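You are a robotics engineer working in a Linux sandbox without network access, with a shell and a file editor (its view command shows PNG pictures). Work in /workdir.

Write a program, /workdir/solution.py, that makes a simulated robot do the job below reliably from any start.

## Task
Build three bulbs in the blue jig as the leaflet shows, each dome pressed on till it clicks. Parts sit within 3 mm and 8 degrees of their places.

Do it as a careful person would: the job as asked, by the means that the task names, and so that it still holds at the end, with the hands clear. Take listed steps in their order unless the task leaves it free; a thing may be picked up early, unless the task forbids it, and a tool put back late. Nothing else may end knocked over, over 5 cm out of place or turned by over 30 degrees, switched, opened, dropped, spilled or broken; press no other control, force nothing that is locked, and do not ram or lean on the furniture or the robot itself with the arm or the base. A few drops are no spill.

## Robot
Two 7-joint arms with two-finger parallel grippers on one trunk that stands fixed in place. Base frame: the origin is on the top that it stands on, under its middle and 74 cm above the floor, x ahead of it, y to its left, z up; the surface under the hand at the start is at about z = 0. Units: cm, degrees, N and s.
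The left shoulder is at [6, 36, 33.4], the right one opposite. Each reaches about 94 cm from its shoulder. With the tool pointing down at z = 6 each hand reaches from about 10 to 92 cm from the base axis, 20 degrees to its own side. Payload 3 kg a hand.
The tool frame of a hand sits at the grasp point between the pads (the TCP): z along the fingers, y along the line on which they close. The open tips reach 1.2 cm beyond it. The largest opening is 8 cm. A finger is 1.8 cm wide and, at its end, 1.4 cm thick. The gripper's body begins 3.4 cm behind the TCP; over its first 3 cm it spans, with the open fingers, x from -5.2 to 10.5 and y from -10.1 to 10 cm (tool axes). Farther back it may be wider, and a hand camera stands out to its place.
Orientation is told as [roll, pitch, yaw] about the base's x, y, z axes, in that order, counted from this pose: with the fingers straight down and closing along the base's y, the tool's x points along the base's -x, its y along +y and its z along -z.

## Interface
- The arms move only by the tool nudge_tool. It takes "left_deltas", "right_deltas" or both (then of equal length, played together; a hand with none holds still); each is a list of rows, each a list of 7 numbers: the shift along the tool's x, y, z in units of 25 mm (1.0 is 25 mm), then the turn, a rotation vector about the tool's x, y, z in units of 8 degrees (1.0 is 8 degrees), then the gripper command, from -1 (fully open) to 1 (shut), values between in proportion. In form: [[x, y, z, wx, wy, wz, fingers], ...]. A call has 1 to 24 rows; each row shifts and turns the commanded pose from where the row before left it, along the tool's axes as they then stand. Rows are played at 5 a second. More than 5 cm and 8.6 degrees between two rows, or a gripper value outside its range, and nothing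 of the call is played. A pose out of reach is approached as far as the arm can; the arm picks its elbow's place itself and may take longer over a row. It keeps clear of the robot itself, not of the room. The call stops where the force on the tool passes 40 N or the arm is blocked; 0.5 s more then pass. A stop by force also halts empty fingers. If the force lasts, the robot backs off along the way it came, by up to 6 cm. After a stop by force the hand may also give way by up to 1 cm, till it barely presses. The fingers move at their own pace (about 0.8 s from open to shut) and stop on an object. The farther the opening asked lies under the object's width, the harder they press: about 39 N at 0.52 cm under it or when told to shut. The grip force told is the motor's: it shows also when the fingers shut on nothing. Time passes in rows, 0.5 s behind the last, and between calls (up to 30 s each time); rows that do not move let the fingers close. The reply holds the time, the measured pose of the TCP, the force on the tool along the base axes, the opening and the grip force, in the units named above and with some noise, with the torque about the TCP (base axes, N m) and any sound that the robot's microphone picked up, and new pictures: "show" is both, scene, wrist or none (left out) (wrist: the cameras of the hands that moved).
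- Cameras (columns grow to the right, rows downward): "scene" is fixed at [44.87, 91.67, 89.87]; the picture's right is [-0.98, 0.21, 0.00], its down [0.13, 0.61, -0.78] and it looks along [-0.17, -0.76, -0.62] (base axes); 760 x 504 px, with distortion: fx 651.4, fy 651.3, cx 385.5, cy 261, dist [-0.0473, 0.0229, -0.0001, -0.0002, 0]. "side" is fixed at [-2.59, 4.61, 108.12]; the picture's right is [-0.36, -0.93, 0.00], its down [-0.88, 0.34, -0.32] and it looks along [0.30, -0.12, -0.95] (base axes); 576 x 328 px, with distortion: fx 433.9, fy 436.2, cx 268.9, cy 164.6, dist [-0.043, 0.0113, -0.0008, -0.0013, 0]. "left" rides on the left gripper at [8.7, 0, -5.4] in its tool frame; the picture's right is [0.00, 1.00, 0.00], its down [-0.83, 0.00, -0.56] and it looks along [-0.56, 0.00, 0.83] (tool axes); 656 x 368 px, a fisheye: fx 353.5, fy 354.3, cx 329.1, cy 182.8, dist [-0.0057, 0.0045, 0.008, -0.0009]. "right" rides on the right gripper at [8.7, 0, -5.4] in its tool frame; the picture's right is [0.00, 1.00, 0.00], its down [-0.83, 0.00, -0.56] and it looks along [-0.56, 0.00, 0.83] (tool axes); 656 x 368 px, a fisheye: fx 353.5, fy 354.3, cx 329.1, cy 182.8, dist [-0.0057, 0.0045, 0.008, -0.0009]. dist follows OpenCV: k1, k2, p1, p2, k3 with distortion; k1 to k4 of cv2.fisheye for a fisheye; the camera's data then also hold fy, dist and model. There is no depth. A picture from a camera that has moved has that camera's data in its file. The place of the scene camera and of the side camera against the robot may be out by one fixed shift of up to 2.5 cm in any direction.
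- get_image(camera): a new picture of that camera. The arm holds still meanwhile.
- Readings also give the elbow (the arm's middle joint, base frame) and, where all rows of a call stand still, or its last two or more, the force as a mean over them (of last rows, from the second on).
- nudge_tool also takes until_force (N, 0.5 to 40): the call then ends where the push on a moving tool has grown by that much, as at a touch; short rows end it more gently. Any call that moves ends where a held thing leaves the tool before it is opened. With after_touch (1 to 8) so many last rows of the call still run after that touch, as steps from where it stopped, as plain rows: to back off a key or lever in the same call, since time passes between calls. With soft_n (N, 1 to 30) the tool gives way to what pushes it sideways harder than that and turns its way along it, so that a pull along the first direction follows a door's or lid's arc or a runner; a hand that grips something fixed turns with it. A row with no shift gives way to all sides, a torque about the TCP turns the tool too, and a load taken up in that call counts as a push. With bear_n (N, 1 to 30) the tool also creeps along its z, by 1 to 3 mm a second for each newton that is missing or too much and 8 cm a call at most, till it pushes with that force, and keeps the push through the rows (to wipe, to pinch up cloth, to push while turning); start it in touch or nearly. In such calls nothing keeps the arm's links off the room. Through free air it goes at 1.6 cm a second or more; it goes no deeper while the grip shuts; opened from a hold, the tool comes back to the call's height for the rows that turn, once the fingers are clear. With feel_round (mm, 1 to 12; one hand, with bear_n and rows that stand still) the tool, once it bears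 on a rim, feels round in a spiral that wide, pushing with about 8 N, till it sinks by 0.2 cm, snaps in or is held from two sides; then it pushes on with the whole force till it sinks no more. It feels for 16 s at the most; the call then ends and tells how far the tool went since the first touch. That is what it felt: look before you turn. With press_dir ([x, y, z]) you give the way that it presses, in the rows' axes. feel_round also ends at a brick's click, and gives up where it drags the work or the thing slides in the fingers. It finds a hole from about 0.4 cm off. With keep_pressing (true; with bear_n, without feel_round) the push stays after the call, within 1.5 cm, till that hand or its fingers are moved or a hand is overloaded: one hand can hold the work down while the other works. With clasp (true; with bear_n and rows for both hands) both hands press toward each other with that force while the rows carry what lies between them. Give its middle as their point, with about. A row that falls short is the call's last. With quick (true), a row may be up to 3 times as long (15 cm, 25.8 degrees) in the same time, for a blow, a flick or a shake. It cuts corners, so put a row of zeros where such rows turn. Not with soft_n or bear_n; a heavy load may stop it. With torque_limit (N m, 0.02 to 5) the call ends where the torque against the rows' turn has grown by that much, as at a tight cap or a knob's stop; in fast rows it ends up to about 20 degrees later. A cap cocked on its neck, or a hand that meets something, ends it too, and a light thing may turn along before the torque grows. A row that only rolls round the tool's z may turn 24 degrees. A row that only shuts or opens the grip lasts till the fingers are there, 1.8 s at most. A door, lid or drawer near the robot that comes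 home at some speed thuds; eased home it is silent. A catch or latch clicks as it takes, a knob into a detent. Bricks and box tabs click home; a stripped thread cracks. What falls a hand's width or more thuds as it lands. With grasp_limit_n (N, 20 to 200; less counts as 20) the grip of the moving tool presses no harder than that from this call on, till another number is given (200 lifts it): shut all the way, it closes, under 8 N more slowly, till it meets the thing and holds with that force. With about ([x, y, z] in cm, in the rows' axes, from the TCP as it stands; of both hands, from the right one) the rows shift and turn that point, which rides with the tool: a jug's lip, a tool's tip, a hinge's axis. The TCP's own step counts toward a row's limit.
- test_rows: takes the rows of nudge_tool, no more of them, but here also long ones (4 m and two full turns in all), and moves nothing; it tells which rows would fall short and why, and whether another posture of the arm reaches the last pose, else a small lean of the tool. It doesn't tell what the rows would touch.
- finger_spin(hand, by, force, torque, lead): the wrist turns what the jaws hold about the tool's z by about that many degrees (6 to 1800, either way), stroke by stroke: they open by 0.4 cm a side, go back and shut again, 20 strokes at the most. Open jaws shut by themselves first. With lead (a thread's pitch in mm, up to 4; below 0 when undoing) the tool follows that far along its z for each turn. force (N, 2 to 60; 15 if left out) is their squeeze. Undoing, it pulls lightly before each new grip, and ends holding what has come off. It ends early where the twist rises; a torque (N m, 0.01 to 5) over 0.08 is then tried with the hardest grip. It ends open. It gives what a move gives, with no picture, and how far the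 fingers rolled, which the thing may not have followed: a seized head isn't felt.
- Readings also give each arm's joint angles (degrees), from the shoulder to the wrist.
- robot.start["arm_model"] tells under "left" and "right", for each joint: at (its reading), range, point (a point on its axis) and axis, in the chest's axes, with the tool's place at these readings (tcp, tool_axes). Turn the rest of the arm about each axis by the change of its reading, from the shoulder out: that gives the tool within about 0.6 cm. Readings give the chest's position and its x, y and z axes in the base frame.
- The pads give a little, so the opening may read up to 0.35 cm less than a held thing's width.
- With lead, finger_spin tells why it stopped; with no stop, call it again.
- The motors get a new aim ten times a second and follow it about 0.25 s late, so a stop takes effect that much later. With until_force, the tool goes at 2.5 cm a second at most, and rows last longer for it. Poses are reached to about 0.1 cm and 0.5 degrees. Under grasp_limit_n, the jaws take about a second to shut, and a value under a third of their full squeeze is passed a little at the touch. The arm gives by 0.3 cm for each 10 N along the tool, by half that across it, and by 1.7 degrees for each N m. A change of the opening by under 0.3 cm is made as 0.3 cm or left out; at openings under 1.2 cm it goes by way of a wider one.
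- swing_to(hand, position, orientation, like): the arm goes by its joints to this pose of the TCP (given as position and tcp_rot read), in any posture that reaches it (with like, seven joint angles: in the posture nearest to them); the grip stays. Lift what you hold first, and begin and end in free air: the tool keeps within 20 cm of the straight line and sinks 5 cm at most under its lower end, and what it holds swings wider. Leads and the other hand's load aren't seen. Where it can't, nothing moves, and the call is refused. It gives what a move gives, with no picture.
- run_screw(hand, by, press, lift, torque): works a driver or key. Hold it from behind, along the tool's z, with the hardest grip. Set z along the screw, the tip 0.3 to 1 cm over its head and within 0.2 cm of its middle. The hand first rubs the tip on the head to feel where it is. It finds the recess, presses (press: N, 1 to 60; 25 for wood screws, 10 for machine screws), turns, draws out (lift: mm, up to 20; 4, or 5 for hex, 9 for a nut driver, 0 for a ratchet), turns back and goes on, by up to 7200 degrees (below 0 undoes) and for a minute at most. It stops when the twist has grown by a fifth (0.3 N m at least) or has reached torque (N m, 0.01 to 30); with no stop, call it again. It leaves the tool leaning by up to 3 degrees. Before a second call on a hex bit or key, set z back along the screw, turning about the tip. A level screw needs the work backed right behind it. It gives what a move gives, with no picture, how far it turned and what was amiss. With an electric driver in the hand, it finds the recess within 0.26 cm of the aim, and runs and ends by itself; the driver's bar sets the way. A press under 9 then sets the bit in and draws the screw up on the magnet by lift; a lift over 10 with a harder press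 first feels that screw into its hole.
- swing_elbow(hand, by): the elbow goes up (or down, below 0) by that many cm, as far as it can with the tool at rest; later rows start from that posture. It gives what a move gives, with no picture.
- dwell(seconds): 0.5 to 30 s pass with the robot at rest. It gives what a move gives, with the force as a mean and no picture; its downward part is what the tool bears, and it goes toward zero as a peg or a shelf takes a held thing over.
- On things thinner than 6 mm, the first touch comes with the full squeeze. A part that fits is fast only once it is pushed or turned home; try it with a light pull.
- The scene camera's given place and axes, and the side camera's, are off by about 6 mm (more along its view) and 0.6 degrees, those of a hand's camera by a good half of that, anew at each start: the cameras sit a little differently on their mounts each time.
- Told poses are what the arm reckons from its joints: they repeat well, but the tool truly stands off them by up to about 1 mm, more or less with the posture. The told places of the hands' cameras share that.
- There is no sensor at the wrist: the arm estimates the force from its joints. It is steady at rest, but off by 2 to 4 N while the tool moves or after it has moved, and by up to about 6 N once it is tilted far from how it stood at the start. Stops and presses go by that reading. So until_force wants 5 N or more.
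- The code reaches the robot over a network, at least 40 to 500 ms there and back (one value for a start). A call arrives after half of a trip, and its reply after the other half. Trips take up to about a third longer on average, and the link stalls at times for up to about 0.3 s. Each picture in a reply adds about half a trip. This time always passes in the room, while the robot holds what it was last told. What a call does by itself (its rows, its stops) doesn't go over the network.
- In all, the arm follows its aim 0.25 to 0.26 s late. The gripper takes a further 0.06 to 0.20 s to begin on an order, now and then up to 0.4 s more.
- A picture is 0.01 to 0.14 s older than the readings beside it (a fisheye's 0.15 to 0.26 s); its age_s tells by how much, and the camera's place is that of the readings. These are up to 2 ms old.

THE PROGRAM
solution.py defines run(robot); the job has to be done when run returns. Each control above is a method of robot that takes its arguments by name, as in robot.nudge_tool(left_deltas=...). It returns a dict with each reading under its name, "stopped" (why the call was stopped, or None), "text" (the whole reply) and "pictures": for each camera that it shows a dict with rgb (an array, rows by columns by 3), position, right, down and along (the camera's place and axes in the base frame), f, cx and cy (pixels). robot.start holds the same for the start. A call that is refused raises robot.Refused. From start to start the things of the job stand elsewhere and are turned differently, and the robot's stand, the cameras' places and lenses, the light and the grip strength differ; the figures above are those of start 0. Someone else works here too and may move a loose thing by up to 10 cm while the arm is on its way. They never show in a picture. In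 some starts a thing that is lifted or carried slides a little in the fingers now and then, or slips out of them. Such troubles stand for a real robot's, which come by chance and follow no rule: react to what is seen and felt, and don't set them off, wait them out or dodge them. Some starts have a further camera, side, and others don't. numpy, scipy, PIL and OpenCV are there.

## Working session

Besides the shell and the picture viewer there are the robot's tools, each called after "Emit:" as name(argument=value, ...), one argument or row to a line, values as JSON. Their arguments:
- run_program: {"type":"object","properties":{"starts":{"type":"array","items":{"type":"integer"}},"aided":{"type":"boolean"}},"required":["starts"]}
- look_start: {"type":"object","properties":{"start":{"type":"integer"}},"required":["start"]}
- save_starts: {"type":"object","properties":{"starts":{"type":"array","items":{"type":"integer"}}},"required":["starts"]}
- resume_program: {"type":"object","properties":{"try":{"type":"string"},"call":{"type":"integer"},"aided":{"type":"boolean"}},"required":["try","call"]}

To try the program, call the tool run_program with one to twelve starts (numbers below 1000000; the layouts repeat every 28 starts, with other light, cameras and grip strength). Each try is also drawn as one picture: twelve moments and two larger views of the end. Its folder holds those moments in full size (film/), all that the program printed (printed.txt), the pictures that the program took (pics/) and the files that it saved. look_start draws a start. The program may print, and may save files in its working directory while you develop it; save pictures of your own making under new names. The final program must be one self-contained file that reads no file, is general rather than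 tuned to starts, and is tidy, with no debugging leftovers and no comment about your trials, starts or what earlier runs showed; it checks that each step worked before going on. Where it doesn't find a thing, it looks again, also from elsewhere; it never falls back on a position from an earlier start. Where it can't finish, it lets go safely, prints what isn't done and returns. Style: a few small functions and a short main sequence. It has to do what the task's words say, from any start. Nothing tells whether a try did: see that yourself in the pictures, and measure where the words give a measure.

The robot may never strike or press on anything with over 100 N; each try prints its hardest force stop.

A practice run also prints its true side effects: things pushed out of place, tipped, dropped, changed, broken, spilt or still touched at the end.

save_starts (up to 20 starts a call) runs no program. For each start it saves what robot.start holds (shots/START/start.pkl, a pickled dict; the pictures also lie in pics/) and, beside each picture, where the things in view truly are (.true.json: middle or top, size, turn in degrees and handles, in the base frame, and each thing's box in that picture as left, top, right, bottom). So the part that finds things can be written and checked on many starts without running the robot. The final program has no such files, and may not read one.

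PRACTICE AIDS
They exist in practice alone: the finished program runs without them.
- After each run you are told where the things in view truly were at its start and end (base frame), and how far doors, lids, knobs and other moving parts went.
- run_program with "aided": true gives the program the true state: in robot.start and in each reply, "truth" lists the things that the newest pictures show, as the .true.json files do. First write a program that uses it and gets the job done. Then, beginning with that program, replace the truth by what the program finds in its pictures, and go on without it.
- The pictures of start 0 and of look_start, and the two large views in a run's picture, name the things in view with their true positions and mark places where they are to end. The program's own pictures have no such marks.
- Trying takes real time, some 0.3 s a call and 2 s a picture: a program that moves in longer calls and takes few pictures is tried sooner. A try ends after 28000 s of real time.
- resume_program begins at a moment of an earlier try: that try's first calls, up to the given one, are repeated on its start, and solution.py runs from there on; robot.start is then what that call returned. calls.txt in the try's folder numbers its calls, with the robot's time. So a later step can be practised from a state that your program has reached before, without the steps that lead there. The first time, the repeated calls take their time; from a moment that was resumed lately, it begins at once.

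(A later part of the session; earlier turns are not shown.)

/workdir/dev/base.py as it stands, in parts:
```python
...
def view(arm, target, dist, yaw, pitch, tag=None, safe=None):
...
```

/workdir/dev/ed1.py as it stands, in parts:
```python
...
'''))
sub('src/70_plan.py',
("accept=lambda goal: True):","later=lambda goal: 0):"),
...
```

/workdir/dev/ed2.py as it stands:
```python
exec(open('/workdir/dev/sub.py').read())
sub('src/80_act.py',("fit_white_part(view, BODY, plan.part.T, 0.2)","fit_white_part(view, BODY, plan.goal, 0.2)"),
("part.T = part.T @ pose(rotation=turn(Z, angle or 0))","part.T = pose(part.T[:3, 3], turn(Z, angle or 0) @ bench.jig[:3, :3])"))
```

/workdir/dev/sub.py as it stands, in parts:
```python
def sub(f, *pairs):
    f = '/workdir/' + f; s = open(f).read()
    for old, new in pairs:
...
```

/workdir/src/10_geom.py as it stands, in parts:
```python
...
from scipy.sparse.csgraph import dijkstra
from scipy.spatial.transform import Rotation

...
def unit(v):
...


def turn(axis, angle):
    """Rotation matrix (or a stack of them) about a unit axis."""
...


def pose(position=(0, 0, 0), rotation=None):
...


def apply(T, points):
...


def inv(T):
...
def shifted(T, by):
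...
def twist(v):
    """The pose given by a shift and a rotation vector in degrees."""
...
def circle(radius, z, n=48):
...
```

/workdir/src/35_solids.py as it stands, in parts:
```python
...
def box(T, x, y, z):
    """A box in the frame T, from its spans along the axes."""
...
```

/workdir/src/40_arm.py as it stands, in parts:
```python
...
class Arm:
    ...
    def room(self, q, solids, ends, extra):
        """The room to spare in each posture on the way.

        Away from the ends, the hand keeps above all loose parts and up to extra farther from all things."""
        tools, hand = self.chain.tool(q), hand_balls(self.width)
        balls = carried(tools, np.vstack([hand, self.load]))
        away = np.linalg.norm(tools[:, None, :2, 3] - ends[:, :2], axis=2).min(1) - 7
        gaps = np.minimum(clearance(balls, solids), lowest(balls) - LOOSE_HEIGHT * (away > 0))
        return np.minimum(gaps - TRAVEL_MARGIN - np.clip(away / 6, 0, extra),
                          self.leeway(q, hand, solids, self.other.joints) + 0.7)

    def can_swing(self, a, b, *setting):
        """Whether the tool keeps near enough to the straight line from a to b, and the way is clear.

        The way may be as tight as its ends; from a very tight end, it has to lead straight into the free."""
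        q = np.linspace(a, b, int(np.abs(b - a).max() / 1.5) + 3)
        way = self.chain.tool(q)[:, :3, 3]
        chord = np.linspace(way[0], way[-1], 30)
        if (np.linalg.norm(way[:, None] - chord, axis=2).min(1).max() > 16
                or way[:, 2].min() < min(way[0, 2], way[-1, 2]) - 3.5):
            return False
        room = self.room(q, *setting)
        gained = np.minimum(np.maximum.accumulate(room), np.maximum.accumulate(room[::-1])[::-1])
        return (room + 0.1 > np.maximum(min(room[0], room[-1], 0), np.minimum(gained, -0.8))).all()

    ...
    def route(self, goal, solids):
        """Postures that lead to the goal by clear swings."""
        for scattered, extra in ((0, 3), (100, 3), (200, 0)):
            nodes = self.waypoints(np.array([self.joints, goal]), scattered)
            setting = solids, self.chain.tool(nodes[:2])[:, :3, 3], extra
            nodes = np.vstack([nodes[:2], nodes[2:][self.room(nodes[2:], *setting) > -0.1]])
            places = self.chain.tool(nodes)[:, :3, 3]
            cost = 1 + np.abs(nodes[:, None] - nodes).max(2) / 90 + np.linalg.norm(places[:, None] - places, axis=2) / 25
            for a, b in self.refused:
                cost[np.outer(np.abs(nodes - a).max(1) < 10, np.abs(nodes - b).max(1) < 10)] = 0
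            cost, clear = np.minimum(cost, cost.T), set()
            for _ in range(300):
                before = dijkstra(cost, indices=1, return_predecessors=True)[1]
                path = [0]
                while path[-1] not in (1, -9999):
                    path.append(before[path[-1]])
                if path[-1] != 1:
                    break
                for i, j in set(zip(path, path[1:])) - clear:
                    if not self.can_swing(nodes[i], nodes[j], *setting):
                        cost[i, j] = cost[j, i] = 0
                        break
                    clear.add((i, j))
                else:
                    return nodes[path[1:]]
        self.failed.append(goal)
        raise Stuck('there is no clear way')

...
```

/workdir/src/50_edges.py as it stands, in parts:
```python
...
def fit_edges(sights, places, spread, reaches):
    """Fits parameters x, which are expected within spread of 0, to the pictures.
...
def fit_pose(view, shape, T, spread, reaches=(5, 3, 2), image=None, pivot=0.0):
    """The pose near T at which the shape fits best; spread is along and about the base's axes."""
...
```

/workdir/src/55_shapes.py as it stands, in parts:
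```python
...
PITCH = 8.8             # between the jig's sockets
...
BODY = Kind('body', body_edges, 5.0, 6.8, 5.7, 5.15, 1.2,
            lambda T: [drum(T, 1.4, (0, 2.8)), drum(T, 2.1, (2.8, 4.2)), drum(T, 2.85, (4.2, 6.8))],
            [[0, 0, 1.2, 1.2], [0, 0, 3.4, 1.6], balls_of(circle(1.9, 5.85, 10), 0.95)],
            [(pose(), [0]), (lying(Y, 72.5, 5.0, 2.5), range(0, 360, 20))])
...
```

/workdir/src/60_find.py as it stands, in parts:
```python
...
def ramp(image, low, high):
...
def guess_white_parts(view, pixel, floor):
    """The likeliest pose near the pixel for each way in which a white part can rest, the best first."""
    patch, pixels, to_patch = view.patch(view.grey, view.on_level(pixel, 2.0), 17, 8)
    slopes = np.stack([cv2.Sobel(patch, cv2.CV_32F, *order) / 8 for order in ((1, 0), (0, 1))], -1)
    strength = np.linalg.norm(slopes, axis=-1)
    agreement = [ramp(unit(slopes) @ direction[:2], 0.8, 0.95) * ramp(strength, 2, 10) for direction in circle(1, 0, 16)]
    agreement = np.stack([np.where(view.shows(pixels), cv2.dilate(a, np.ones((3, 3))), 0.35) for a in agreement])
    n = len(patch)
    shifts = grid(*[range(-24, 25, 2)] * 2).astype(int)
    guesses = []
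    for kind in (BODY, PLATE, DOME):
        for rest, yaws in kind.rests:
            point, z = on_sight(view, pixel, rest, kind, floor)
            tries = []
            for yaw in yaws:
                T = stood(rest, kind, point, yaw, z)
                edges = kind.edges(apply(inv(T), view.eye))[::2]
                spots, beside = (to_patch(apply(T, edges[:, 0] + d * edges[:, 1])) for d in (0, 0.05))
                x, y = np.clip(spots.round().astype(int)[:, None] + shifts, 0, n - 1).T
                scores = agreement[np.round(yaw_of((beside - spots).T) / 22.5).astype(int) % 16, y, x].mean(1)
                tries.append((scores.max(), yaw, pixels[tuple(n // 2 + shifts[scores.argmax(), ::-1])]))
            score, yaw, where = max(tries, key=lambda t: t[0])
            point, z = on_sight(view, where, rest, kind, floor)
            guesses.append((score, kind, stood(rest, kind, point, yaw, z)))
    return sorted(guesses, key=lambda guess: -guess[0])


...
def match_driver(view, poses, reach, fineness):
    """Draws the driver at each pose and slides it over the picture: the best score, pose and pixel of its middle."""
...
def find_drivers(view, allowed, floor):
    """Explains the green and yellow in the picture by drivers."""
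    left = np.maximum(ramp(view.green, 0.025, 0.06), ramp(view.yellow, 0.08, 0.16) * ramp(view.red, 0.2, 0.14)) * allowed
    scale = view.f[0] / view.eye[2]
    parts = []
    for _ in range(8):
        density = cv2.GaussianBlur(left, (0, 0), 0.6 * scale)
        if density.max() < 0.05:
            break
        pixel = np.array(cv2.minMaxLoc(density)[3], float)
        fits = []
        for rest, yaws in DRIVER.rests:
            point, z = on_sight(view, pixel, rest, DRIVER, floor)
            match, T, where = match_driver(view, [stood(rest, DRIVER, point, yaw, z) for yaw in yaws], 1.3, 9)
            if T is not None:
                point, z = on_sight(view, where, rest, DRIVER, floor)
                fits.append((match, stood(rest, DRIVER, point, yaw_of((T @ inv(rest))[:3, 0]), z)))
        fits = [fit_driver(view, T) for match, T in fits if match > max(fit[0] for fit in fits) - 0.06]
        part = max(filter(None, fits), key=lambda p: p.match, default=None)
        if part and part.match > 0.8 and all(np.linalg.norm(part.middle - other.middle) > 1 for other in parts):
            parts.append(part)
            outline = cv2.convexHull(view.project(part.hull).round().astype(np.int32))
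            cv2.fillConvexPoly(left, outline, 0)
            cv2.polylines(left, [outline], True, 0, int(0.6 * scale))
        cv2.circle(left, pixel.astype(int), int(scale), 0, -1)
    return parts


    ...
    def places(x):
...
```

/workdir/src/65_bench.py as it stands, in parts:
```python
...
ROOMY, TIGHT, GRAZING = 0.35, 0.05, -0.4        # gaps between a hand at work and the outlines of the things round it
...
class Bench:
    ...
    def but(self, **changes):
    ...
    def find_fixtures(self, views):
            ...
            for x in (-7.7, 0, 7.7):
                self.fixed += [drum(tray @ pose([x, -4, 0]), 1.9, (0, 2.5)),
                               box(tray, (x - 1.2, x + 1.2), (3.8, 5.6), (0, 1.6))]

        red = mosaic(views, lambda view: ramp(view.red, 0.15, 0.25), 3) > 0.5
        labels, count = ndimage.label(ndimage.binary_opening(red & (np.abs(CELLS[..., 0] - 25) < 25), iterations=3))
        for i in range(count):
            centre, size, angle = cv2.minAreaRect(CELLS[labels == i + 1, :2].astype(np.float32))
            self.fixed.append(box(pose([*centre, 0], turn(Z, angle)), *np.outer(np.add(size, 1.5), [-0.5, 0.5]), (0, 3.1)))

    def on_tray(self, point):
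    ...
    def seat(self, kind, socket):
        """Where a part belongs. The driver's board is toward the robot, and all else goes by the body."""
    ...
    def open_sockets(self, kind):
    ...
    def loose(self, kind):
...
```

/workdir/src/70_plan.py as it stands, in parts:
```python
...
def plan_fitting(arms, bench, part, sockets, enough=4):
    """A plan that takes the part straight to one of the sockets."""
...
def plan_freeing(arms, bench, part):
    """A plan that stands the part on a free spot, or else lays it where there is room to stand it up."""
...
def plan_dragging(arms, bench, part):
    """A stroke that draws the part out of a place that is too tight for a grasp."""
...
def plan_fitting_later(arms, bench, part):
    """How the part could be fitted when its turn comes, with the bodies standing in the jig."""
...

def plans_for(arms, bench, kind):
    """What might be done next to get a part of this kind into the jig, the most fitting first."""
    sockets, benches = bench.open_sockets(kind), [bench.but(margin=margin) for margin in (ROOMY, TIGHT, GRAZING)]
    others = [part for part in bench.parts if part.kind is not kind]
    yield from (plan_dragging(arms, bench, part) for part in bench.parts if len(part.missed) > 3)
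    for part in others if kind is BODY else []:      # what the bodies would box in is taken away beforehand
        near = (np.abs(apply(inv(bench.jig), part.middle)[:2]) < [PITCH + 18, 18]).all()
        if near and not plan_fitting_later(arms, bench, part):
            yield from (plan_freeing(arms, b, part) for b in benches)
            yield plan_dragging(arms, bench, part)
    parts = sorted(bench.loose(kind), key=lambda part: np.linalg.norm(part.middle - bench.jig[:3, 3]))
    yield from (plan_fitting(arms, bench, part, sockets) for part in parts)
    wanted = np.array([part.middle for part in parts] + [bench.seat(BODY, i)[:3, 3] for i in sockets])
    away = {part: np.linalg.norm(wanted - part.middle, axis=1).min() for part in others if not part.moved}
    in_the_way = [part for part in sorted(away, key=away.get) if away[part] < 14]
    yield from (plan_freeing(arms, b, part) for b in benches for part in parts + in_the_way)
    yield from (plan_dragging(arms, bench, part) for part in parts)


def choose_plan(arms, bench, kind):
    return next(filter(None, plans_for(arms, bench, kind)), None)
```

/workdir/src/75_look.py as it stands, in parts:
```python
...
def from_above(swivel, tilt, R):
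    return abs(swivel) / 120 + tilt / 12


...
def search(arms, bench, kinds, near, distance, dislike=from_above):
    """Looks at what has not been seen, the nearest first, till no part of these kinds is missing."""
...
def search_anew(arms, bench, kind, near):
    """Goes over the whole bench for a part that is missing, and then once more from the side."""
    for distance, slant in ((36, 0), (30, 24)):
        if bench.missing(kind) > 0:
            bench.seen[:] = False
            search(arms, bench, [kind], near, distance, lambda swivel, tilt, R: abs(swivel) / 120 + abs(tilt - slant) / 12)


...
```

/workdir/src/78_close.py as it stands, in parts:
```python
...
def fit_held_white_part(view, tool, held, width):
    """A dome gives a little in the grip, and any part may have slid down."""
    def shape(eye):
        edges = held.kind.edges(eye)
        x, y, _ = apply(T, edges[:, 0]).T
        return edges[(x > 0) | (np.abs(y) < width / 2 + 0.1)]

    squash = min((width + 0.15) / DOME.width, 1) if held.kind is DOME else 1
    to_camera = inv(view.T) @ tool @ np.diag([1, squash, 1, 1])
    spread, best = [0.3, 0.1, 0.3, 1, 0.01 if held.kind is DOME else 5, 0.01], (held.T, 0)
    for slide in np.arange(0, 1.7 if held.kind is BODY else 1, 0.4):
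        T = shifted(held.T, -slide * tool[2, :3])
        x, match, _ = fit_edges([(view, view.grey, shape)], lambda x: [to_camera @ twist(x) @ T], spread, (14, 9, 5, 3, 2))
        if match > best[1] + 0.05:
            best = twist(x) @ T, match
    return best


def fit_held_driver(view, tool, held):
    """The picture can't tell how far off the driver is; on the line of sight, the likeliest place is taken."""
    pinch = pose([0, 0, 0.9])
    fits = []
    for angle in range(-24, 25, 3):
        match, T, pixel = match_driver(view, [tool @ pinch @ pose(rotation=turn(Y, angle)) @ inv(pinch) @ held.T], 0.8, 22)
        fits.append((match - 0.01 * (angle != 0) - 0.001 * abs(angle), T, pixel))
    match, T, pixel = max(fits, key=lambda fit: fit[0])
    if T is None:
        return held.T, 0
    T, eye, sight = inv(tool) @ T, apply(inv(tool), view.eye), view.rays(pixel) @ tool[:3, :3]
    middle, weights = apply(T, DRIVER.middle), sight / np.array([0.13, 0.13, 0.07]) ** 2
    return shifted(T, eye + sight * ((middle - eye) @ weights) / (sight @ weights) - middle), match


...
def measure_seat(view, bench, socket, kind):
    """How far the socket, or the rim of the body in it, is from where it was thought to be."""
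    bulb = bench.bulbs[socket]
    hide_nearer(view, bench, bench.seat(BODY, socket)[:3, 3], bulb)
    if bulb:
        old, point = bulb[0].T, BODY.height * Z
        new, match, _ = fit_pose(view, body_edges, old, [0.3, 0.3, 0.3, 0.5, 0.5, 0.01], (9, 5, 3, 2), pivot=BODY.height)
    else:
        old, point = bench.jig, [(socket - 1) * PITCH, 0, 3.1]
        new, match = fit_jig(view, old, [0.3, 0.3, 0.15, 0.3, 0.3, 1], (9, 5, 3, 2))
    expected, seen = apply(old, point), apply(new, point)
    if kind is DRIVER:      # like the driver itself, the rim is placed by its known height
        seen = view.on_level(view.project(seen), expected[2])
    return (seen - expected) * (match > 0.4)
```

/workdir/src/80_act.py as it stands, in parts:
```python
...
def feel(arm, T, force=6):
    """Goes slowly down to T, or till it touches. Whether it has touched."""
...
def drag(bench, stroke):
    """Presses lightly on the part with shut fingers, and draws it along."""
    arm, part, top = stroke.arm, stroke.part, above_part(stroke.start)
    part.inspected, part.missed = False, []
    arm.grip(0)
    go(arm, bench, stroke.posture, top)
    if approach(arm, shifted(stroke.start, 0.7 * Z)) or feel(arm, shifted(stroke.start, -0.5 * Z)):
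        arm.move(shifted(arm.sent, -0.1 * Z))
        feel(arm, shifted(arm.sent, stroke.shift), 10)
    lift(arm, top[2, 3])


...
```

```bash
cd /workdir && tail -n +20 src/10_geom.py; cat src/20_cam.py src/30_kin.py src/50_edges.py; awk 'length>120{print FILENAME":"FNR": "length}' src/*.py
```

```text
def turn(axis, angle):
    """Rotation matrix (or a stack of them) about a unit axis."""
    return Rotation.from_rotvec(np.multiply.outer(np.radians(angle), axis)).as_matrix()


def pose(position=(0, 0, 0), rotation=None):
    T = np.eye(4)
    T[:3, 3] = position
    if rotation is not None:
        T[:3, :3] = rotation
    return T


def apply(T, points):
    return np.asarray(points) @ T[:3, :3].T + T[:3, 3]


def inv(T):
    return pose(-T[:3, :3].T @ T[:3, 3], T[:3, :3].T)


def shifted(T, by):
    return pose(by) @ T


def at_height(T, z):
    return shifted(T, (z - T[2, 3]) * Z)


def twist(v):
    """The pose given by a shift and a rotation vector in degrees."""
    return pose(v[:3], Rotation.from_rotvec(v[3:], degrees=True).as_matrix())


def rotvec(R):
    return Rotation.from_matrix(R).as_rotvec(degrees=True)


def gap(A, B):
    """Distance and angle between two poses."""
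    return np.linalg.norm(A[:3, 3] - B[:3, 3]), np.linalg.norm(rotvec(A[:3, :3].T @ B[:3, :3]))


def between(A, B, share):
    spin = Rotation.from_rotvec(share * rotvec(A[:3, :3].T @ B[:3, :3]), degrees=True)
    return pose(A[:3, 3] + share * (B[:3, 3] - A[:3, 3]), A[:3, :3] @ spin.as_matrix())


def pointing(yaw, lean=0.0):
    """The tool's axes, fingers down and camera behind as seen along yaw, the tips leaning toward the camera."""
    return turn(Z, yaw) @ DOWN @ turn(Y, lean)


def yaw_of(v):
    return np.degrees(np.arctan2(v[1], v[0]))


def tilt_of(T):
    return np.degrees(np.arccos(np.clip(T[2, 2], -1, 1)))


def wrap(angle, period=360):
    return (angle + period / 2) % period - period / 2


def circle(radius, z, n=48):
    a = np.arange(n) * 2 * np.pi / n
    return np.stack([radius * np.cos(a), radius * np.sin(a), np.full(n, z)], 1)


def grid(*axes):
    return np.stack(np.meshgrid(*axes, indexing='ij'), -1).reshape(-1, len(axes)).astype(float)


# ---------------------------------------------------------------- cameras

class View:
    """A picture with its camera. T is the camera's pose: x right, y down, z along."""

    def __init__(self, picture):
        rgb = np.asarray(picture['rgb'], np.float32) + 1
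        some = rgb[::4, ::4].reshape(-1, 3)
        colourful = np.ptp(some, axis=1) / some.mean(1)
        greys = some[colourful < max(0.35, np.percentile(colourful, 20))]
        cast = np.median(greys / greys.mean(1, keepdims=True), 0)
        self.rgb = rgb / cast * (80 / np.percentile(greys.mean(1), 45))     # the top comes out a grey of about 80
        self.grey = self.rgb.mean(2)
        smooth = cv2.GaussianBlur(self.rgb, (0, 0), 0.8)
        r, g, b = np.moveaxis(smooth / (smooth.sum(2, keepdims=True) + 40), 2, 0)
        self.blue, self.green = b - 0.7 * r - 0.3 * g, g - np.maximum(r, b)
        self.yellow, self.red = np.minimum(r, g) - b, r - np.maximum(g, b)
        self.hidden = np.zeros(self.grey.shape, np.uint8)
        self.f = np.array([picture['f'], picture.get('fy', picture['f'])], float)
        self.c = np.array([picture['cx'], picture['cy']], float)
        self.k = np.array(picture.get('dist', np.zeros(5)), float)
        self.fisheye = picture.get('model') == 'fisheye'
        axes = np.array([picture['right'], picture['down'], picture['along']], float).T
        self.told = pose(picture['position'], Rotation.from_matrix(axes).as_matrix())
        self.T = self.told

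    @property
    def eye(self):
        return self.T[:3, 3]

    def bend(self, theta):
        """Distance from the picture's centre, in focal lengths, of a ray at this angle."""
        k = self.k
        if self.fisheye:
            t = theta ** 2
            return theta * (1 + t * (k[0] + t * (k[1] + t * (k[2] + t * k[3]))))
        r = np.tan(np.minimum(theta, 1.1))
        return r * (1 + r ** 2 * (k[0] + r ** 2 * k[1]))

    def project(self, points):
        p = (np.asarray(points) - self.T[:3, 3]) @ self.T[:3, :3]
        r = np.maximum(np.hypot(p[..., 0], p[..., 1]), 1e-9)
        theta = np.minimum(np.arctan2(r, p[..., 2]), 1.6)
        return p[..., :2] * (self.bend(theta) / r)[..., None] * self.f + self.c

    def rays(self, pixels):
        d = (np.asarray(pixels, float) - self.c) / self.f
        r = np.maximum(np.linalg.norm(d, axis=-1), 1e-9)
        angles = np.linspace(0, 1.4 if self.fisheye else 1.1, 600)
        theta = np.interp(r, self.bend(angles), angles)
        local = np.concatenate([d * (np.sin(theta) / r)[..., None], np.cos(theta)[..., None]], -1)
        return local @ self.T[:3, :3].T

    def on_level(self, pixels, z):
        """Where the rays through these pixels meet the level plane at height z."""
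        d = self.rays(pixels)
        return self.T[:3, 3] + d * ((z - self.T[2, 3]) / np.minimum(d[..., 2], -1e-3))[..., None]

    def hide(self, points):
        """Marks the part of the picture that a thing with these corners covers."""
        pixels = np.clip(self.project(points), -500, 1500).round().astype(np.int32)
        cv2.fillConvexPoly(self.hidden, cv2.convexHull(pixels), 1)

    def hide_balls(self, balls):
        offsets = balls[:, :3] - self.eye
        for ball, offset in zip(balls, offsets):
            if offset @ self.T[:3, 2] > ball[3]:
                across = unit(np.cross(offset, self.T[:3, 0]))
                self.hide(ball[:3] + circle(ball[3], 0, 12) @ [across, np.cross(unit(offset), across), Z])

    def scale(self, point):
        """Pixels for each cm at the point."""
        return self.f[0] / np.linalg.norm(point - self.eye)

    def patch(self, image, point, size, fineness):
        """A square of the picture round the point, size cm wide, and what takes points to its pixels."""
        zoom, middle, n = fineness / self.scale(point), self.project(point), int(size * fineness)
        if zoom < 0.8:
            image = cv2.GaussianBlur(image, (0, 0), 0.4 / zoom)
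        pixels = middle + (grid(range(n), range(n))[:, ::-1].reshape(n, n, 2) - n // 2) / zoom
        return sample(image, pixels), pixels, lambda points: (self.project(points) - middle) * zoom + n // 2

    def shows(self, pixels):
        x, y = np.moveaxis(np.round(pixels).astype(int), -1, 0)
        rows, columns = self.hidden.shape
        inside = (x > 1) & (x < columns - 2) & (y > 1) & (y < rows - 2)
        return inside & (self.hidden[y * inside, x * inside] == 0)


def sample(image, pixels):
    """The picture's values at (sub)pixels of any shape."""
    flat = np.asarray(pixels, np.float32).reshape(-1, 2)
    rows = np.resize(flat, (-(-len(flat) // 1024), 1024, 2))
    out = cv2.remap(image, rows, None, cv2.INTER_LINEAR, borderMode=cv2.BORDER_REPLICATE)
    return out.reshape((-1,) + image.shape[2:])[:len(flat)].reshape(pixels.shape[:-1] + image.shape[2:])


# ---------------------------------------------------------------- arm kinematics

class Chain:
    """An arm's kinematics, from robot.start['arm_model']. Joint angles are as read."""

    def __init__(self, model, chest):
        points, axes = np.array(model['point']) + chest, unit(np.array(model['axis']))
        tcp = np.array(model['tcp']) + chest
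        for j in range(6, -1, -1):      # stretch the arm straight up, where all readings are 0
            R = turn(axes[j], -model['at'][j])
            points[j + 1:] = (points[j + 1:] - points[j]) @ R.T + points[j]
            axes[j + 1:] = axes[j + 1:] @ R.T
            tcp = R @ (tcp - points[j]) + points[j]
        self.points, self.axes, self.tcp = points, np.round(axes), tcp
        self.shoulder = points[0]
        self.signs = self.axes.sum(1)
        self.low, self.high = np.array(model['range']).T

    def frames(self, q):
        """For postures q (n, 7): how each link has moved from the stretched arm (n, 7, 4, 4)."""
        q = np.atleast_2d(q)
        out = np.zeros((len(q), 7, 4, 4))
        T = np.eye(4)
        for j in range(7):
            step = np.tile(np.eye(4), (len(q), 1, 1))
            step[:, :3, :3] = turn(self.axes[j], q[:, j])
            step[:, :3, 3] = self.points[j] - step[:, :3, :3] @ self.points[j]
            T = out[:, j] = T @ step
        return out

    def tool(self, q):
        return self.frames(q)[:, 6] @ pose(self.tcp)

    def balls(self, q):
        """The balls round the links (n, m, 4)."""
        F = self.frames(q)[:, LINK_BALLS[:, 0].astype(int)]
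        centres = np.einsum('nmij,mj->nmi', F[..., :3, :3], LINK_BALLS[:, 1:4] + self.shoulder) + F[..., :3, 3]
        return np.concatenate([centres, np.broadcast_to(LINK_BALLS[:, 4:], centres.shape[:2] + (1,))], -1)

    def slack(self, q):
        """How far each posture keeps from the nearest end of a joint's range."""
        return np.minimum(q - self.low, self.high - q).min(-1)

    def postures(self, T, step=4.0):
        """The postures that reach T, in closed form for each of many angles of the last joint."""
        upper, fore = self.points[3] - self.points[0], self.points[4] - self.points[3]
        q7 = np.tile(np.arange(self.low[6], self.high[6], step), 2)
        R6 = T[:3, :3] @ turn(Z, -q7 * self.signs[6])
        reach = T[:3, 3] - R6 @ (self.tcp - self.points[4]) - self.shoulder
        with np.errstate(invalid='ignore', divide='ignore'):
            bend = np.arccos(((reach ** 2).sum(1) - upper @ upper - fore @ fore)
                             / (2 * np.linalg.norm(upper) * np.linalg.norm(fore)))
            q4 = np.degrees(bend + np.arctan2(upper[0], upper[2]) - np.arctan2(fore[0], fore[2]))
            in4 = turn(Y, -np.nan_to_num(q4)) @ upper + fore
            in6 = np.einsum('nji,nj->ni', R6, reach)
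            spread = np.arccos(in4[:, 2] / np.hypot(in6[:, 0], in6[:, 2]))
        q6 = np.degrees(np.repeat([1, -1], len(q7) // 2) * spread - np.arctan2(in6[:, 0], in6[:, 2]))
        ok = np.isfinite(q4 + q6)
        if not ok.any():
            return np.zeros((0, 7))
        q4, q6, q7, in4, in6, R6 = (a[ok] for a in (q4, q6, q7, in4, in6, R6))
        q5 = yaw_of(in4.T) - yaw_of(np.einsum('nij,nj->in', turn(Y, q6), in6))
        R3 = R6 @ turn(Y, -q6) @ turn(Z, -q5) @ turn(Y, -q4)
        q1, q3 = yaw_of(R3[:, :, 2].T), yaw_of([-R3[:, 2, 0], R3[:, 2, 1]])
        q2 = np.degrees(np.arccos(np.clip(R3[:, 2, 2], -1, 1)))
        q = np.vstack([np.stack([q1, q2, q3, q4, q5, q6, q7 * self.signs[6]], 1),
                       np.stack([q1 + 180, -q2, q3 + 180, q4, q5, q6, q7 * self.signs[6]], 1)]) * self.signs
        middle = (self.low + self.high) / 2
        q = wrap(q - middle) + middle
        return q[self.slack(q) > 0]

    def follow(self, q, T, lever=25.0, slack=1.0):
        """The postures near q (n, 7) that come nearest to T, and whether each of them gets there."""
        q = np.array(q, float, ndmin=2)
        for _ in range(15):
            F = self.frames(q)
            tcp = F[:, 6, :3, :3] @ self.tcp + F[:, 6, :3, 3]
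            spin = Rotation.from_matrix(T[..., :3, :3] @ F[:, 6, :3, :3].transpose(0, 2, 1)).as_rotvec()
            error = np.hstack([T[..., :3, 3] - tcp, lever * spin])
            size = np.linalg.norm(error, axis=1)
            if size.max() < 0.02:
                break
            axes = np.einsum('njab,jb->nja', F[..., :3, :3], self.axes)
            points = np.einsum('njab,jb->nja', F[..., :3, :3], self.points) + F[..., :3, 3]
            J = np.concatenate([np.cross(axes, tcp[:, None] - points), lever * axes], 2)
            error *= np.minimum(1, 5 / np.maximum(size, 1e-9))[:, None]
            pull = np.linalg.solve(J.transpose(0, 2, 1) @ J + 0.5 * np.eye(6), error[..., None])
            q = np.clip(q + np.degrees(J @ pull)[..., 0], self.low + slack, self.high - slack)
        return q, size < 0.1


# ---------------------------------------------------------------- fitting outlines to pictures
# A shape is a function of the eye's place in the thing's frame. It gives the edges that can be seen
# from there as rows of [point, direction across the edge toward its brighter side].

GLARE = 0.4     # by about so many pixels, bright things may look larger or smaller all round


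def edge(points, tangents, brighter, eye):
    across = unit(np.cross(tangents, points - eye))
    return np.stack([points, across * np.sign((across * brighter).sum(1))[:, None]], 1)


def hoop(radius, z, brighter, eye, n=48, centre=0.0):
    """A level circle, brighter on its outside (1) or its inside (-1)."""
    out = circle(1.0, 0.0, n)
    return edge(centre + radius * out + z * Z, out[:, [1, 0, 2]] * [-1, 1, 0], brighter * out, eye)


def line(a, b, brighter, eye, n):
    a, b = np.array(a, float), np.array(b, float)
    return edge(a + np.outer((np.arange(n) + 0.5) / n, b - a), b - a, brighter, eye)


def lathe_outline(profile, eye, n=48):
    """The outline of a bright, convex, turned thing, given its (r, z) corners from bottom to top."""
    steps = np.diff(profile, axis=0)
    normals = unit(steps[:, ::-1] * [1, -1])
    out = circle(1.0, 0.0, n)
    rest = normals[:, 1] * eye[2] - (normals * profile[:-1]).sum(1)
    facing = np.outer(normals[:, 0], out @ eye) + rest[:, None] > 0
    k, a = np.nonzero(facing[:-1] != facing[1:])
    outward = normals[k] + normals[k + 1]
    edges = [edge(profile[k + 1, :1] * out[a] + profile[k + 1, 1:] * Z, out[a][:, [1, 0, 2]] * [-1, 1, 0],
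                  -outward[:, :1] * out[a] - outward[:, 1:] * Z, eye)]
    cosines = -rest / np.where(normals[:, 0] > 0, normals[:, 0] * np.hypot(*eye[:2]) + 1e-9, np.nan)
    for k in np.flatnonzero(np.abs(cosines) < 1):
        count = max(round(np.linalg.norm(steps[k]) * n / 18), 1)
        along = profile[k] + np.outer((np.arange(count) + 0.5) / count, steps[k])
        for angle in np.arctan2(eye[1], eye[0]) + np.arccos(cosines[k]) * np.array([-1, 1]):
            plane = np.array([[np.cos(angle), np.sin(angle), 0], Z])
            edges.append(np.stack([along @ plane, np.tile(-normals[k] @ plane, (count, 1))], 1))
    return np.concatenate(edges)


def passes(edges, eye, z, centre=0.0):
    """How far from the axis the lines of sight to the edges cross the height z."""
    points = edges[:, 0]
    crossing = points + (eye - points) * ((z - points[:, 2]) / (eye[2] - points[:, 2]))[:, None]
    return np.linalg.norm((crossing - centre)[:, :2], axis=1)


def find_edges(view, image, edges, T, reach):
    """Looks for each edge within reach (pixels) of where the pose T in the camera's frame puts it.

    Gives the normal of the plane of sight through it, whether it is in view and whether it was found."""
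    points, across = apply(T, edges[:, 0]), edges[:, 1] @ T[:3, :3].T
    pixel = np.linalg.norm(points, axis=1, keepdims=True) / view.f[0]
    sideways = np.cross(unit(points), across)
    offsets = np.arange(-reach - 1.5, reach + 1.6, 0.5)
    spots = points[:, None, None] + pixel[:, None, None] * (
        offsets[:, None, None] * across[:, None, None] + np.array([[-1.0], [0], [1]]) * sideways[:, None, None])
    pixels = view.project(apply(view.T, spots))
    slope = 2 * ndimage.gaussian_filter1d(sample(image, pixels).mean(2), 1.2, 1, order=1)
    before, here, after = slope[:, 2:-4], slope[:, 3:-3], slope[:, 4:-2]
    peaks = here * (here >= before) * (here > after) * view.shows(pixels[:, 3:-3, 1])
    rows = np.arange(len(edges))
    best = (peaks * np.exp(-0.5 * (offsets[3:-3] / reach) ** 2)).argmax(1)
    a, b, c = before[rows, best], here[rows, best], after[rows, best]
    shift = offsets[3:-3][best] + np.clip(0.25 * (a - c) / np.minimum(a - 2 * b + c, -1e-6), -0.5, 0.5)
    normals = unit(np.cross(sideways, points + shift[:, None] * pixel * across))
    shown = view.shows(pixels[:, len(offsets) // 2, 1])
    return normals, shown, shown & (peaks[rows, best] > 3)


def fit_edges(sights, places, spread, reaches):
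    """Fits parameters x, which are expected within spread of 0, to the pictures.

    sights lists (view, image, shape); places(x) gives the pose of each shape in its camera's frame.
    Returns x, the share of the edges in view that match, and the share of the edges in view."""
    spread = np.r_[spread, GLARE]
    x = np.zeros(len(spread))
    for reach in reaches:
        seen = []
        for (view, image, shape), T in zip(sights, places(x[:-1])):
            edges = shape(inv(T)[:3, 3])
            normals, shown, found = find_edges(view, image, edges, T, reach)
            seen.append((edges[found, 0], normals[found] * view.f[0], shown))

        def misses(x):
            return x[-1] + np.concatenate([(unit(apply(T, points)) * normals).sum(1)
                                           for (points, normals, _), T in zip(seen, places(x[:-1]))])

        start = misses(x)
        slopes = np.stack([(misses(x + 1e-3 * step) - start) * 1e3 for step in np.diag(spread)], 1)
        left = start
        for tolerance in np.geomspace(reach, max(reach / 5, 0.4), 4):
            weighted = slopes.T / (1 + (left / tolerance) ** 2) / 0.8 ** 2
            step = -np.linalg.solve(weighted @ slopes + np.eye(len(x)), weighted @ start + x / spread)
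            left = start + slopes @ step
        x = x + step * spread
    shown = np.concatenate([s for _, _, s in seen])
    return x[:-1], (np.abs(left) < 1).sum() / max(shown.sum(), 1), shown.mean()


def fit_pose(view, shape, T, spread, reaches=(5, 3, 2), image=None, pivot=0.0):
    """The pose near T at which the shape fits best; spread is along and about the base's axes."""
    centre = pose(apply(T, pivot * Z))
    to_camera, rest = inv(view.T) @ centre, inv(centre) @ T
    x, match, shown = fit_edges([(view, view.grey if image is None else image, shape)],
                                lambda x: [to_camera @ twist(x) @ rest], spread, reaches)
    return centre @ twist(x) @ rest, match, shown
src/40_arm.py:200: 121
src/60_find.py:60: 121
src/60_find.py:185: 121
src/65_bench.py:80: 123
src/75_look.py:98: 123
src/78_close.py:36: 123
src/78_close.py:47: 123
src/78_close.py:76: 121
```

```bash
cd /workdir && grep -nE "drag|=====|STUCK|pick|NOTE" runs/028_start180/log.txt | sed -E 's/ +/ /g; s/m[01]\.[0-9]+ d[0-9]+//' | cut -c1-170 | head -36
```

```text
21: 61 108.2 ===== body [3, 3, 3, 3]
24: 64 121.6 drag <stroke left <driver [ 24.88 -15.58 0.8 ] yaw-175 tilt90.0 > T[ 23.28 -15.29 3.09][ 13.1 17. -74.2] [-2.5 -4.33 0. ]>
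28: 75 147.0 STUCK the driver is gone
33: 79 154.9 drag <stroke left <driver [ 22.36 -20.04 0.8 ] yaw-176 tilt90.0 > T[ 20.86 -20.14 2.85][ -0. -0. -120.] [-5. 0. 0.]>
37: 91 178.9 STUCK the driver is gone
42: 95 186.9 drag <stroke left <driver [ 17.43 -20.08 0.8 ] yaw-176 tilt90.0 > T[ 15.55 -20.4 3.09][-5.2 19.5 29.7] [-4.33 2.5 0. ]>
46: 106 210.9 STUCK the driver is gone
51: 110 218.2 drag <stroke left <driver [ 13.17 -17.65 0.8 ] yaw-176 tilt90.0 > T[ 11.67 -17.75 2.85][ -0. -0. -90.] [-4.33 2.5 0. ]>
55: 121 240.5 STUCK the driver is gone
61: 125 246.4 pick <plan left <body [ 18.74 -10.65 -0.04] yaw21 tilt0.0 > cost0.6 sock1 goal[ 29.2 -13.03 1.2 ] g[ -0. -0. -105.]>
75: 147 279.0 pick <plan right <body [37.77 6.68 -0.05] yaw10 tilt0.0 > cost1.6 sock0 goal[29.27 -4.23 1.2 ] g[ 0. 0. -30.]>
89: 172 321.7 pick <plan left <body [49.91 16.23 -0.11] yaw77 tilt0.0 > cost1.6 sock2 goal[ 29.12 -21.83 1.2 ] g[ 0. 0. -150.]>
100: 197 364.5 ===== driver [0, 3, 4, 3]
103: 200 369.7 pick <plan right <driver [28.78 11.08 0.6 ] yaw131 tilt0.0 > cost5.0 sock0 goal[29.27 -4.23 4. ] g[-14. -14. -89.]>
115: 229 424.8 pick <plan right <driver [8.62 7.77 0. ] yaw-137 tilt0.0 > cost10.6 sockNone goal[12.2 12.97 0. ] g[ 0. 0. -15.]>
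124: 248 458.2 pick <plan right <driver [12.21 12.91 0. ] yaw-108 tilt0.0 > cost5.2 sock1 goal[ 29.2 -13.03 4. ] g[-25. 25. 87.]>
136: 274 496.8 pick <plan right <dome [ 36.69 -23.61 0.02] yaw-0 tilt0.0 > cost5.0 sockNone goal[ 46.2 -63.03 0. ] g[-2. 18. 15.]>
145: 297 541.8 STUCK the plate is gone
150: 302 552.8 pick <plan right <plate [ 29.52 -34.77 0.02] yaw0 tilt0.0 > cost7.3 sockNone goal[ 46.2 -49.03 0. ] g[-0. 0. 45.]>
159: 322 595.1 NOTE plan24s
162: 327 629.1 NOTE plan22s
163: 327 629.1 pick <plan left <driver [ 8.78 -15.4 0.8 ] yaw-176 tilt90.0 > cost20.9 sockNone goal[44.85 23.63 0.8 ] g[ 0. -90. 0.]>
172: 352 699.7 pick <plan left <driver [45. 23.68 0.8 ] yaw-25 tilt90.0 > cost13.1 sockNone goal[46.2 22.97 0. ] g[-90. 0. 156.]>
181: 371 737.3 pick <plan left <driver [46.18 23.08 0. ] yaw-148 tilt0.0 > cost4.4 sock2 goal[ 29.12 -21.83 4. ] g[-20. 20. 88.]>
```

```bash
cd /workdir && cat > /tmp/e.py <<'EOF'
exec(open('/workdir/dev/sub.py').read())
sub('src/70_plan.py',
(('def plans_for(arms, bench, kind):','def choose_plan'),
'''def in_the_way(bench, parts, places):
    """The other parts that stand near these parts or places, the nearest first."""
    wanted = np.array([part.middle for part in parts] + places)
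    away = {other: np.linalg.norm(wanted - other.middle, axis=1).min()
            for other in bench.parts if other not in parts and not other.moved}
    return [other for other in sorted(away, key=away.get) if away[other] < 14]


def plans_for(arms, bench, kind):
    """What might be done next to get a part of this kind into the jig, the most fitting first."""
    def freeing(parts):
        return (plan_freeing(arms, bench.but(margin=margin), part) for margin in (ROOMY, TIGHT, GRAZING) for part in parts)

    yield from (plan_dragging(arms, bench, part) for part in bench.parts if len(part.missed) > 3)
    for part in bench.parts if kind is BODY else []:        # what the bodies would box in is taken away beforehand
        near = (np.abs(apply(inv(bench.jig), part.middle)[:2]) < [PITCH + 18, 18]).all()
        if part.kind is not BODY and near and not plan_fitting_later(arms, bench, part):
            yield from freeing([part])
            yield from freeing(in_the_way(bench, [part], []))
            yield plan_dragging(arms, bench, part)
    sockets = bench.open_sockets(kind)
    parts = sorted(bench.loose(kind), key=lambda part: np.linalg.norm(part.middle - bench.jig[:3, 3]))
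    yield from (plan_fitting(arms, bench, part, sockets) for part in parts)
    yield from freeing(parts + in_the_way(bench, parts, [bench.seat(BODY, i)[:3, 3] for i in sockets]))
    yield from (plan_dragging(arms, bench, part) for part in parts)


'''),
('''        return (plan_freeing(arms, bench.but(margin=margin), part) for margin in (ROOMY, TIGHT, GRAZING) for part in parts)
''','''        benches = [bench.but(margin=margin) for margin in (ROOMY, TIGHT, GRAZING)]
        return (plan_freeing(arms, narrow, part) for narrow in benches for part in parts)
'''))
sub('src/80_act.py',
('''        feel(arm, shifted(arm.sent, stroke.shift), 10)
''','''        feel(arm, shifted(arm.sent, stroke.shift), 10)
        part.T = shifted(part.T, (arm.tool - stroke.start)[:3, 3] * [1, 1, 0])
'''))
sub('src/40_arm.py',
('''            cost = 1 + np.abs(nodes[:, None] - nodes).max(2) / 90 + np.linalg.norm(places[:, None] - places, axis=2) / 25
''','''            cost = 1 + cdist(nodes, nodes, 'chebyshev') / 90 + cdist(places, places) / 25
'''),
('np.linalg.norm(tools[:, None, :2, 3] - ends[:, :2], axis=2).min(1) - 7','cdist(tools[:, :2, 3], ends[:, :2]).min(1) - 7'),
('''        if (np.linalg.norm(way[:, None] - chord, axis=2).min(1).max() > 16
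                or way[:, 2].min() < min(way[0, 2], way[-1, 2]) - 3.5):''','''        if cdist(way, chord).min(1).max() > 16 or way[:, 2].min() < min(way[0, 2], way[-1, 2]) - 3.5:'''))
sub('src/10_geom.py',('from scipy.spatial.transform','from scipy.spatial.distance import cdist\nfrom scipy.spatial.transform'))
sub('src/60_find.py',
('''    strength = np.linalg.norm(slopes, axis=-1)
    agreement = [ramp(unit(slopes) @ direction[:2], 0.8, 0.95) * ramp(strength, 2, 10) for direction in circle(1, 0, 16)]
''','''    strength = ramp(np.linalg.norm(slopes, axis=-1), 2, 10)
    agreement = [ramp(unit(slopes) @ direction[:2], 0.8, 0.95) * strength for direction in circle(1, 0, 16)]
'''),
('''    left = np.maximum(ramp(view.green, 0.025, 0.06), ramp(view.yellow, 0.08, 0.16) * ramp(view.red, 0.2, 0.14)) * allowed
''','''    yellow = ramp(view.yellow, 0.08, 0.16) * ramp(view.red, 0.2, 0.14)
    left = np.maximum(ramp(view.green, 0.025, 0.06), yellow) * allowed
'''))
sub('src/65_bench.py',
('''            self.fixed.append(box(pose([*centre, 0], turn(Z, angle)), *np.outer(np.add(size, 1.5), [-0.5, 0.5]), (0, 3.1)))
''','''            spans = np.outer(np.add(size, 1.5), [-0.5, 0.5])
            self.fixed.append(box(pose([*centre, 0], turn(Z, angle)), *spans, (0, 3.1)))
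'''))
sub('src/75_look.py',
('''            search(arms, bench, [kind], near, distance, lambda swivel, tilt, R: abs(swivel) / 120 + abs(tilt - slant) / 12)
''','''            search(arms, bench, [kind], near, distance, lambda swivel, tilt, R: from_above(swivel, tilt - slant, R))
'''),('    return abs(swivel) / 120 + tilt / 12\n','    return abs(swivel) / 120 + abs(tilt) / 12\n'))
sub('src/78_close.py',
('''        x, match, _ = fit_edges([(view, view.grey, shape)], lambda x: [to_camera @ twist(x) @ T], spread, (14, 9, 5, 3, 2))
''','''        x, match, _ = fit_edges([(view, view.grey, shape)], lambda x: [to_camera @ twist(x) @ T],
                                spread, (14, 9, 5, 3, 2))
'''),
('''        match, T, pixel = match_driver(view, [tool @ pinch @ pose(rotation=turn(Y, angle)) @ inv(pinch) @ held.T], 0.8, 22)
''','''        swung = pinch @ pose(rotation=turn(Y, angle)) @ inv(pinch)
        match, T, pixel = match_driver(view, [tool @ swung @ held.T], 0.8, 22)
'''),
('''        new, match, _ = fit_pose(view, body_edges, old, [0.3, 0.3, 0.3, 0.5, 0.5, 0.01], (9, 5, 3, 2), pivot=BODY.height)
''','''        new, match, _ = fit_pose(view, body_edges, old, [0.3, 0.3, 0.3, 0.5, 0.5, 0.01], (9, 5, 3, 2), BODY.height)
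'''))
sub('src/50_edges.py',('reaches=(5, 3, 2), image=None, pivot=0.0):','reaches, pivot):'),
('''    x, match, shown = fit_edges([(view, view.grey if image is None else image, shape)],
                                lambda x: [to_camera @ twist(x) @ rest], spread, reaches)''','''    x, match, shown = fit_edges([(view, view.grey, shape)], lambda x: [to_camera @ twist(x) @ rest], spread, reaches)'''))
EOF
python3 /tmp/e.py; grep -n "fit_pose" src/*.py | cut -c1-150; awk 'length>120{print FILENAME":"FNR": "length}' src/*.py; ./mk.sh dev/log.py && bash dev/imp.sh && (python3 dev/t_plan.py $(seq 56 67) > /tmp/p1.txt 2>&1 &  python3 dev/t_plan.py $(seq 68 79) 81 82 83 > /tmp/p2.txt 2>&1; wait); cat /tmp/p1.txt /tmp/p2.txt | sed -E 's/ (bo|dr|pl|do)[LR][0-9]+(\/18)?//g' | cut -c1-170
```

```text
src/50_edges.py:105:def fit_pose(view, shape, T, spread, reaches, pivot):
src/60_find.py:87:    T, match, shown = fit_pose(view, kind.edges, T, spread, (max(far, 3), max(far / 2, 2.5), 2), pivot=kind.middle[2])
src/78_close.py:78:        new, match, _ = fit_pose(view, body_edges, old, [0.3, 0.3, 0.3, 0.5, 0.5, 0.01], (9, 5, 3, 2), BODY.height)
imports ok
0 -13.0 dr[8 7]>[30 13]R13/32 9s
1 -23.0 pl[19 -33]>[14 -11]L11/25 14s
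2 7.0 bo[13 25]>[14 13]R9/32 do[39 -4]>[38 -17]L4 do[21 -9]>[18 -15]L4 pl[2 -24]>[46 -37]L14/32 23s
3 -3.0 dr[42 8]>[44 1]R4 9s
4 -13.0 dr[33 -5]>[36 11]L6 dr[16 4]>[12 15]R8 10s
5 -18.0 dr[31 -4]>[37 10]L4 dr[19 22]>[19 14]R13/18 pl[5 -23]>[35 6]L17/32 20s
6 -43.0 dr[35 -47]>[46 -69]R13 dr[35 -35]>[40 -13]L11 11s
7 7.0 dr[37 10]>[16 -13]L5 bo[15 25]>[14 13]R9/25 dr[43 48]>[44 27]L4 do[23 -38]>[18 -15]L9/25 18s
8 -43.0 pl[22 -44]>[32 -81]R16/18 dr[17 -51]>[16 -87]R18/18 dr[13 -27]>[22 -15]L21/40 pl[7 -53]>[28 -83]R14/40 23s
9 -13.0 dr[26 35]>[34 11]R10/18 8s
10 -13.0 pl[16 -44]>[46 -55]R19/50 7s
11 -53.0 dr[16 -44]>[24 -77]R14/55 dr[38 -10]>[46 -7]R17/60 14s
12 -13.0 bo[19 -11]>[12 -13]L5 dr[23 -16]>[17 15]L18/90 dr[9 8]>[38 11]R7/18 dr[18 15]>[34 11]R12/60 pl[11 -48]>[34 11]R17/50 20s
13 -38.0 do[20 -43]>[40 2]R14/18 dr[45 -13]>[12 -12]L10 bo[41 -17]>[23 -12]L21/73 8s bo[28 -12]>[28 -4]L14/25 25s
14 2.0 pl[12 2]>[37 8]R11/18 14s
15 -38.0 dr[21 -31]>[18 -14]L10/18 bo[5 -22]>[40 2]L13/25 10s
16 -43.0 dr[17 -32]>[38 -5]L17/55 dr[53 -11]>[46 -3]R11 16s
17 -13.0 bo[34 33]>[34 11]R9/73 8s
18 -58.0 dr[30 -53]>[35 -80]R11 dr[29 -48]>[29 -88]R12 dr[22 -32]>[15 -14]L15/40 14s
19 -43.0 dr[44 -37]>[44 -1]R10 10s
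20 -23.0 pl[18 -29]>[44 19]L9/25 6s
21 14.0 dr[10 47]>[40 56]L21/60 dr[9 55]>[46 60]L13/40 11s
22 -13.0 dr[23 1]>[40 9]L5 6s
23 -3.0 dr[22 3]>[18 17]R7 dr[32 13]>[42 3]R14/60 do[44 -10]>[46 -39]R4 bo[37 -9]>[42 17]R8/25 pl[19 -38]>[46 -53]R16/50 15s
25 -13.0 dr[13 -8]>[12 -11]L6 8s
26 -5.0 dr[18 29]>[24 19]R8/25 dr[26 36]>[24 19]R11/25 10s
27 -23.0 dr[38 3]>[27 12]R24/90 dr[28 11]>[28 11]R16/60 18s
```

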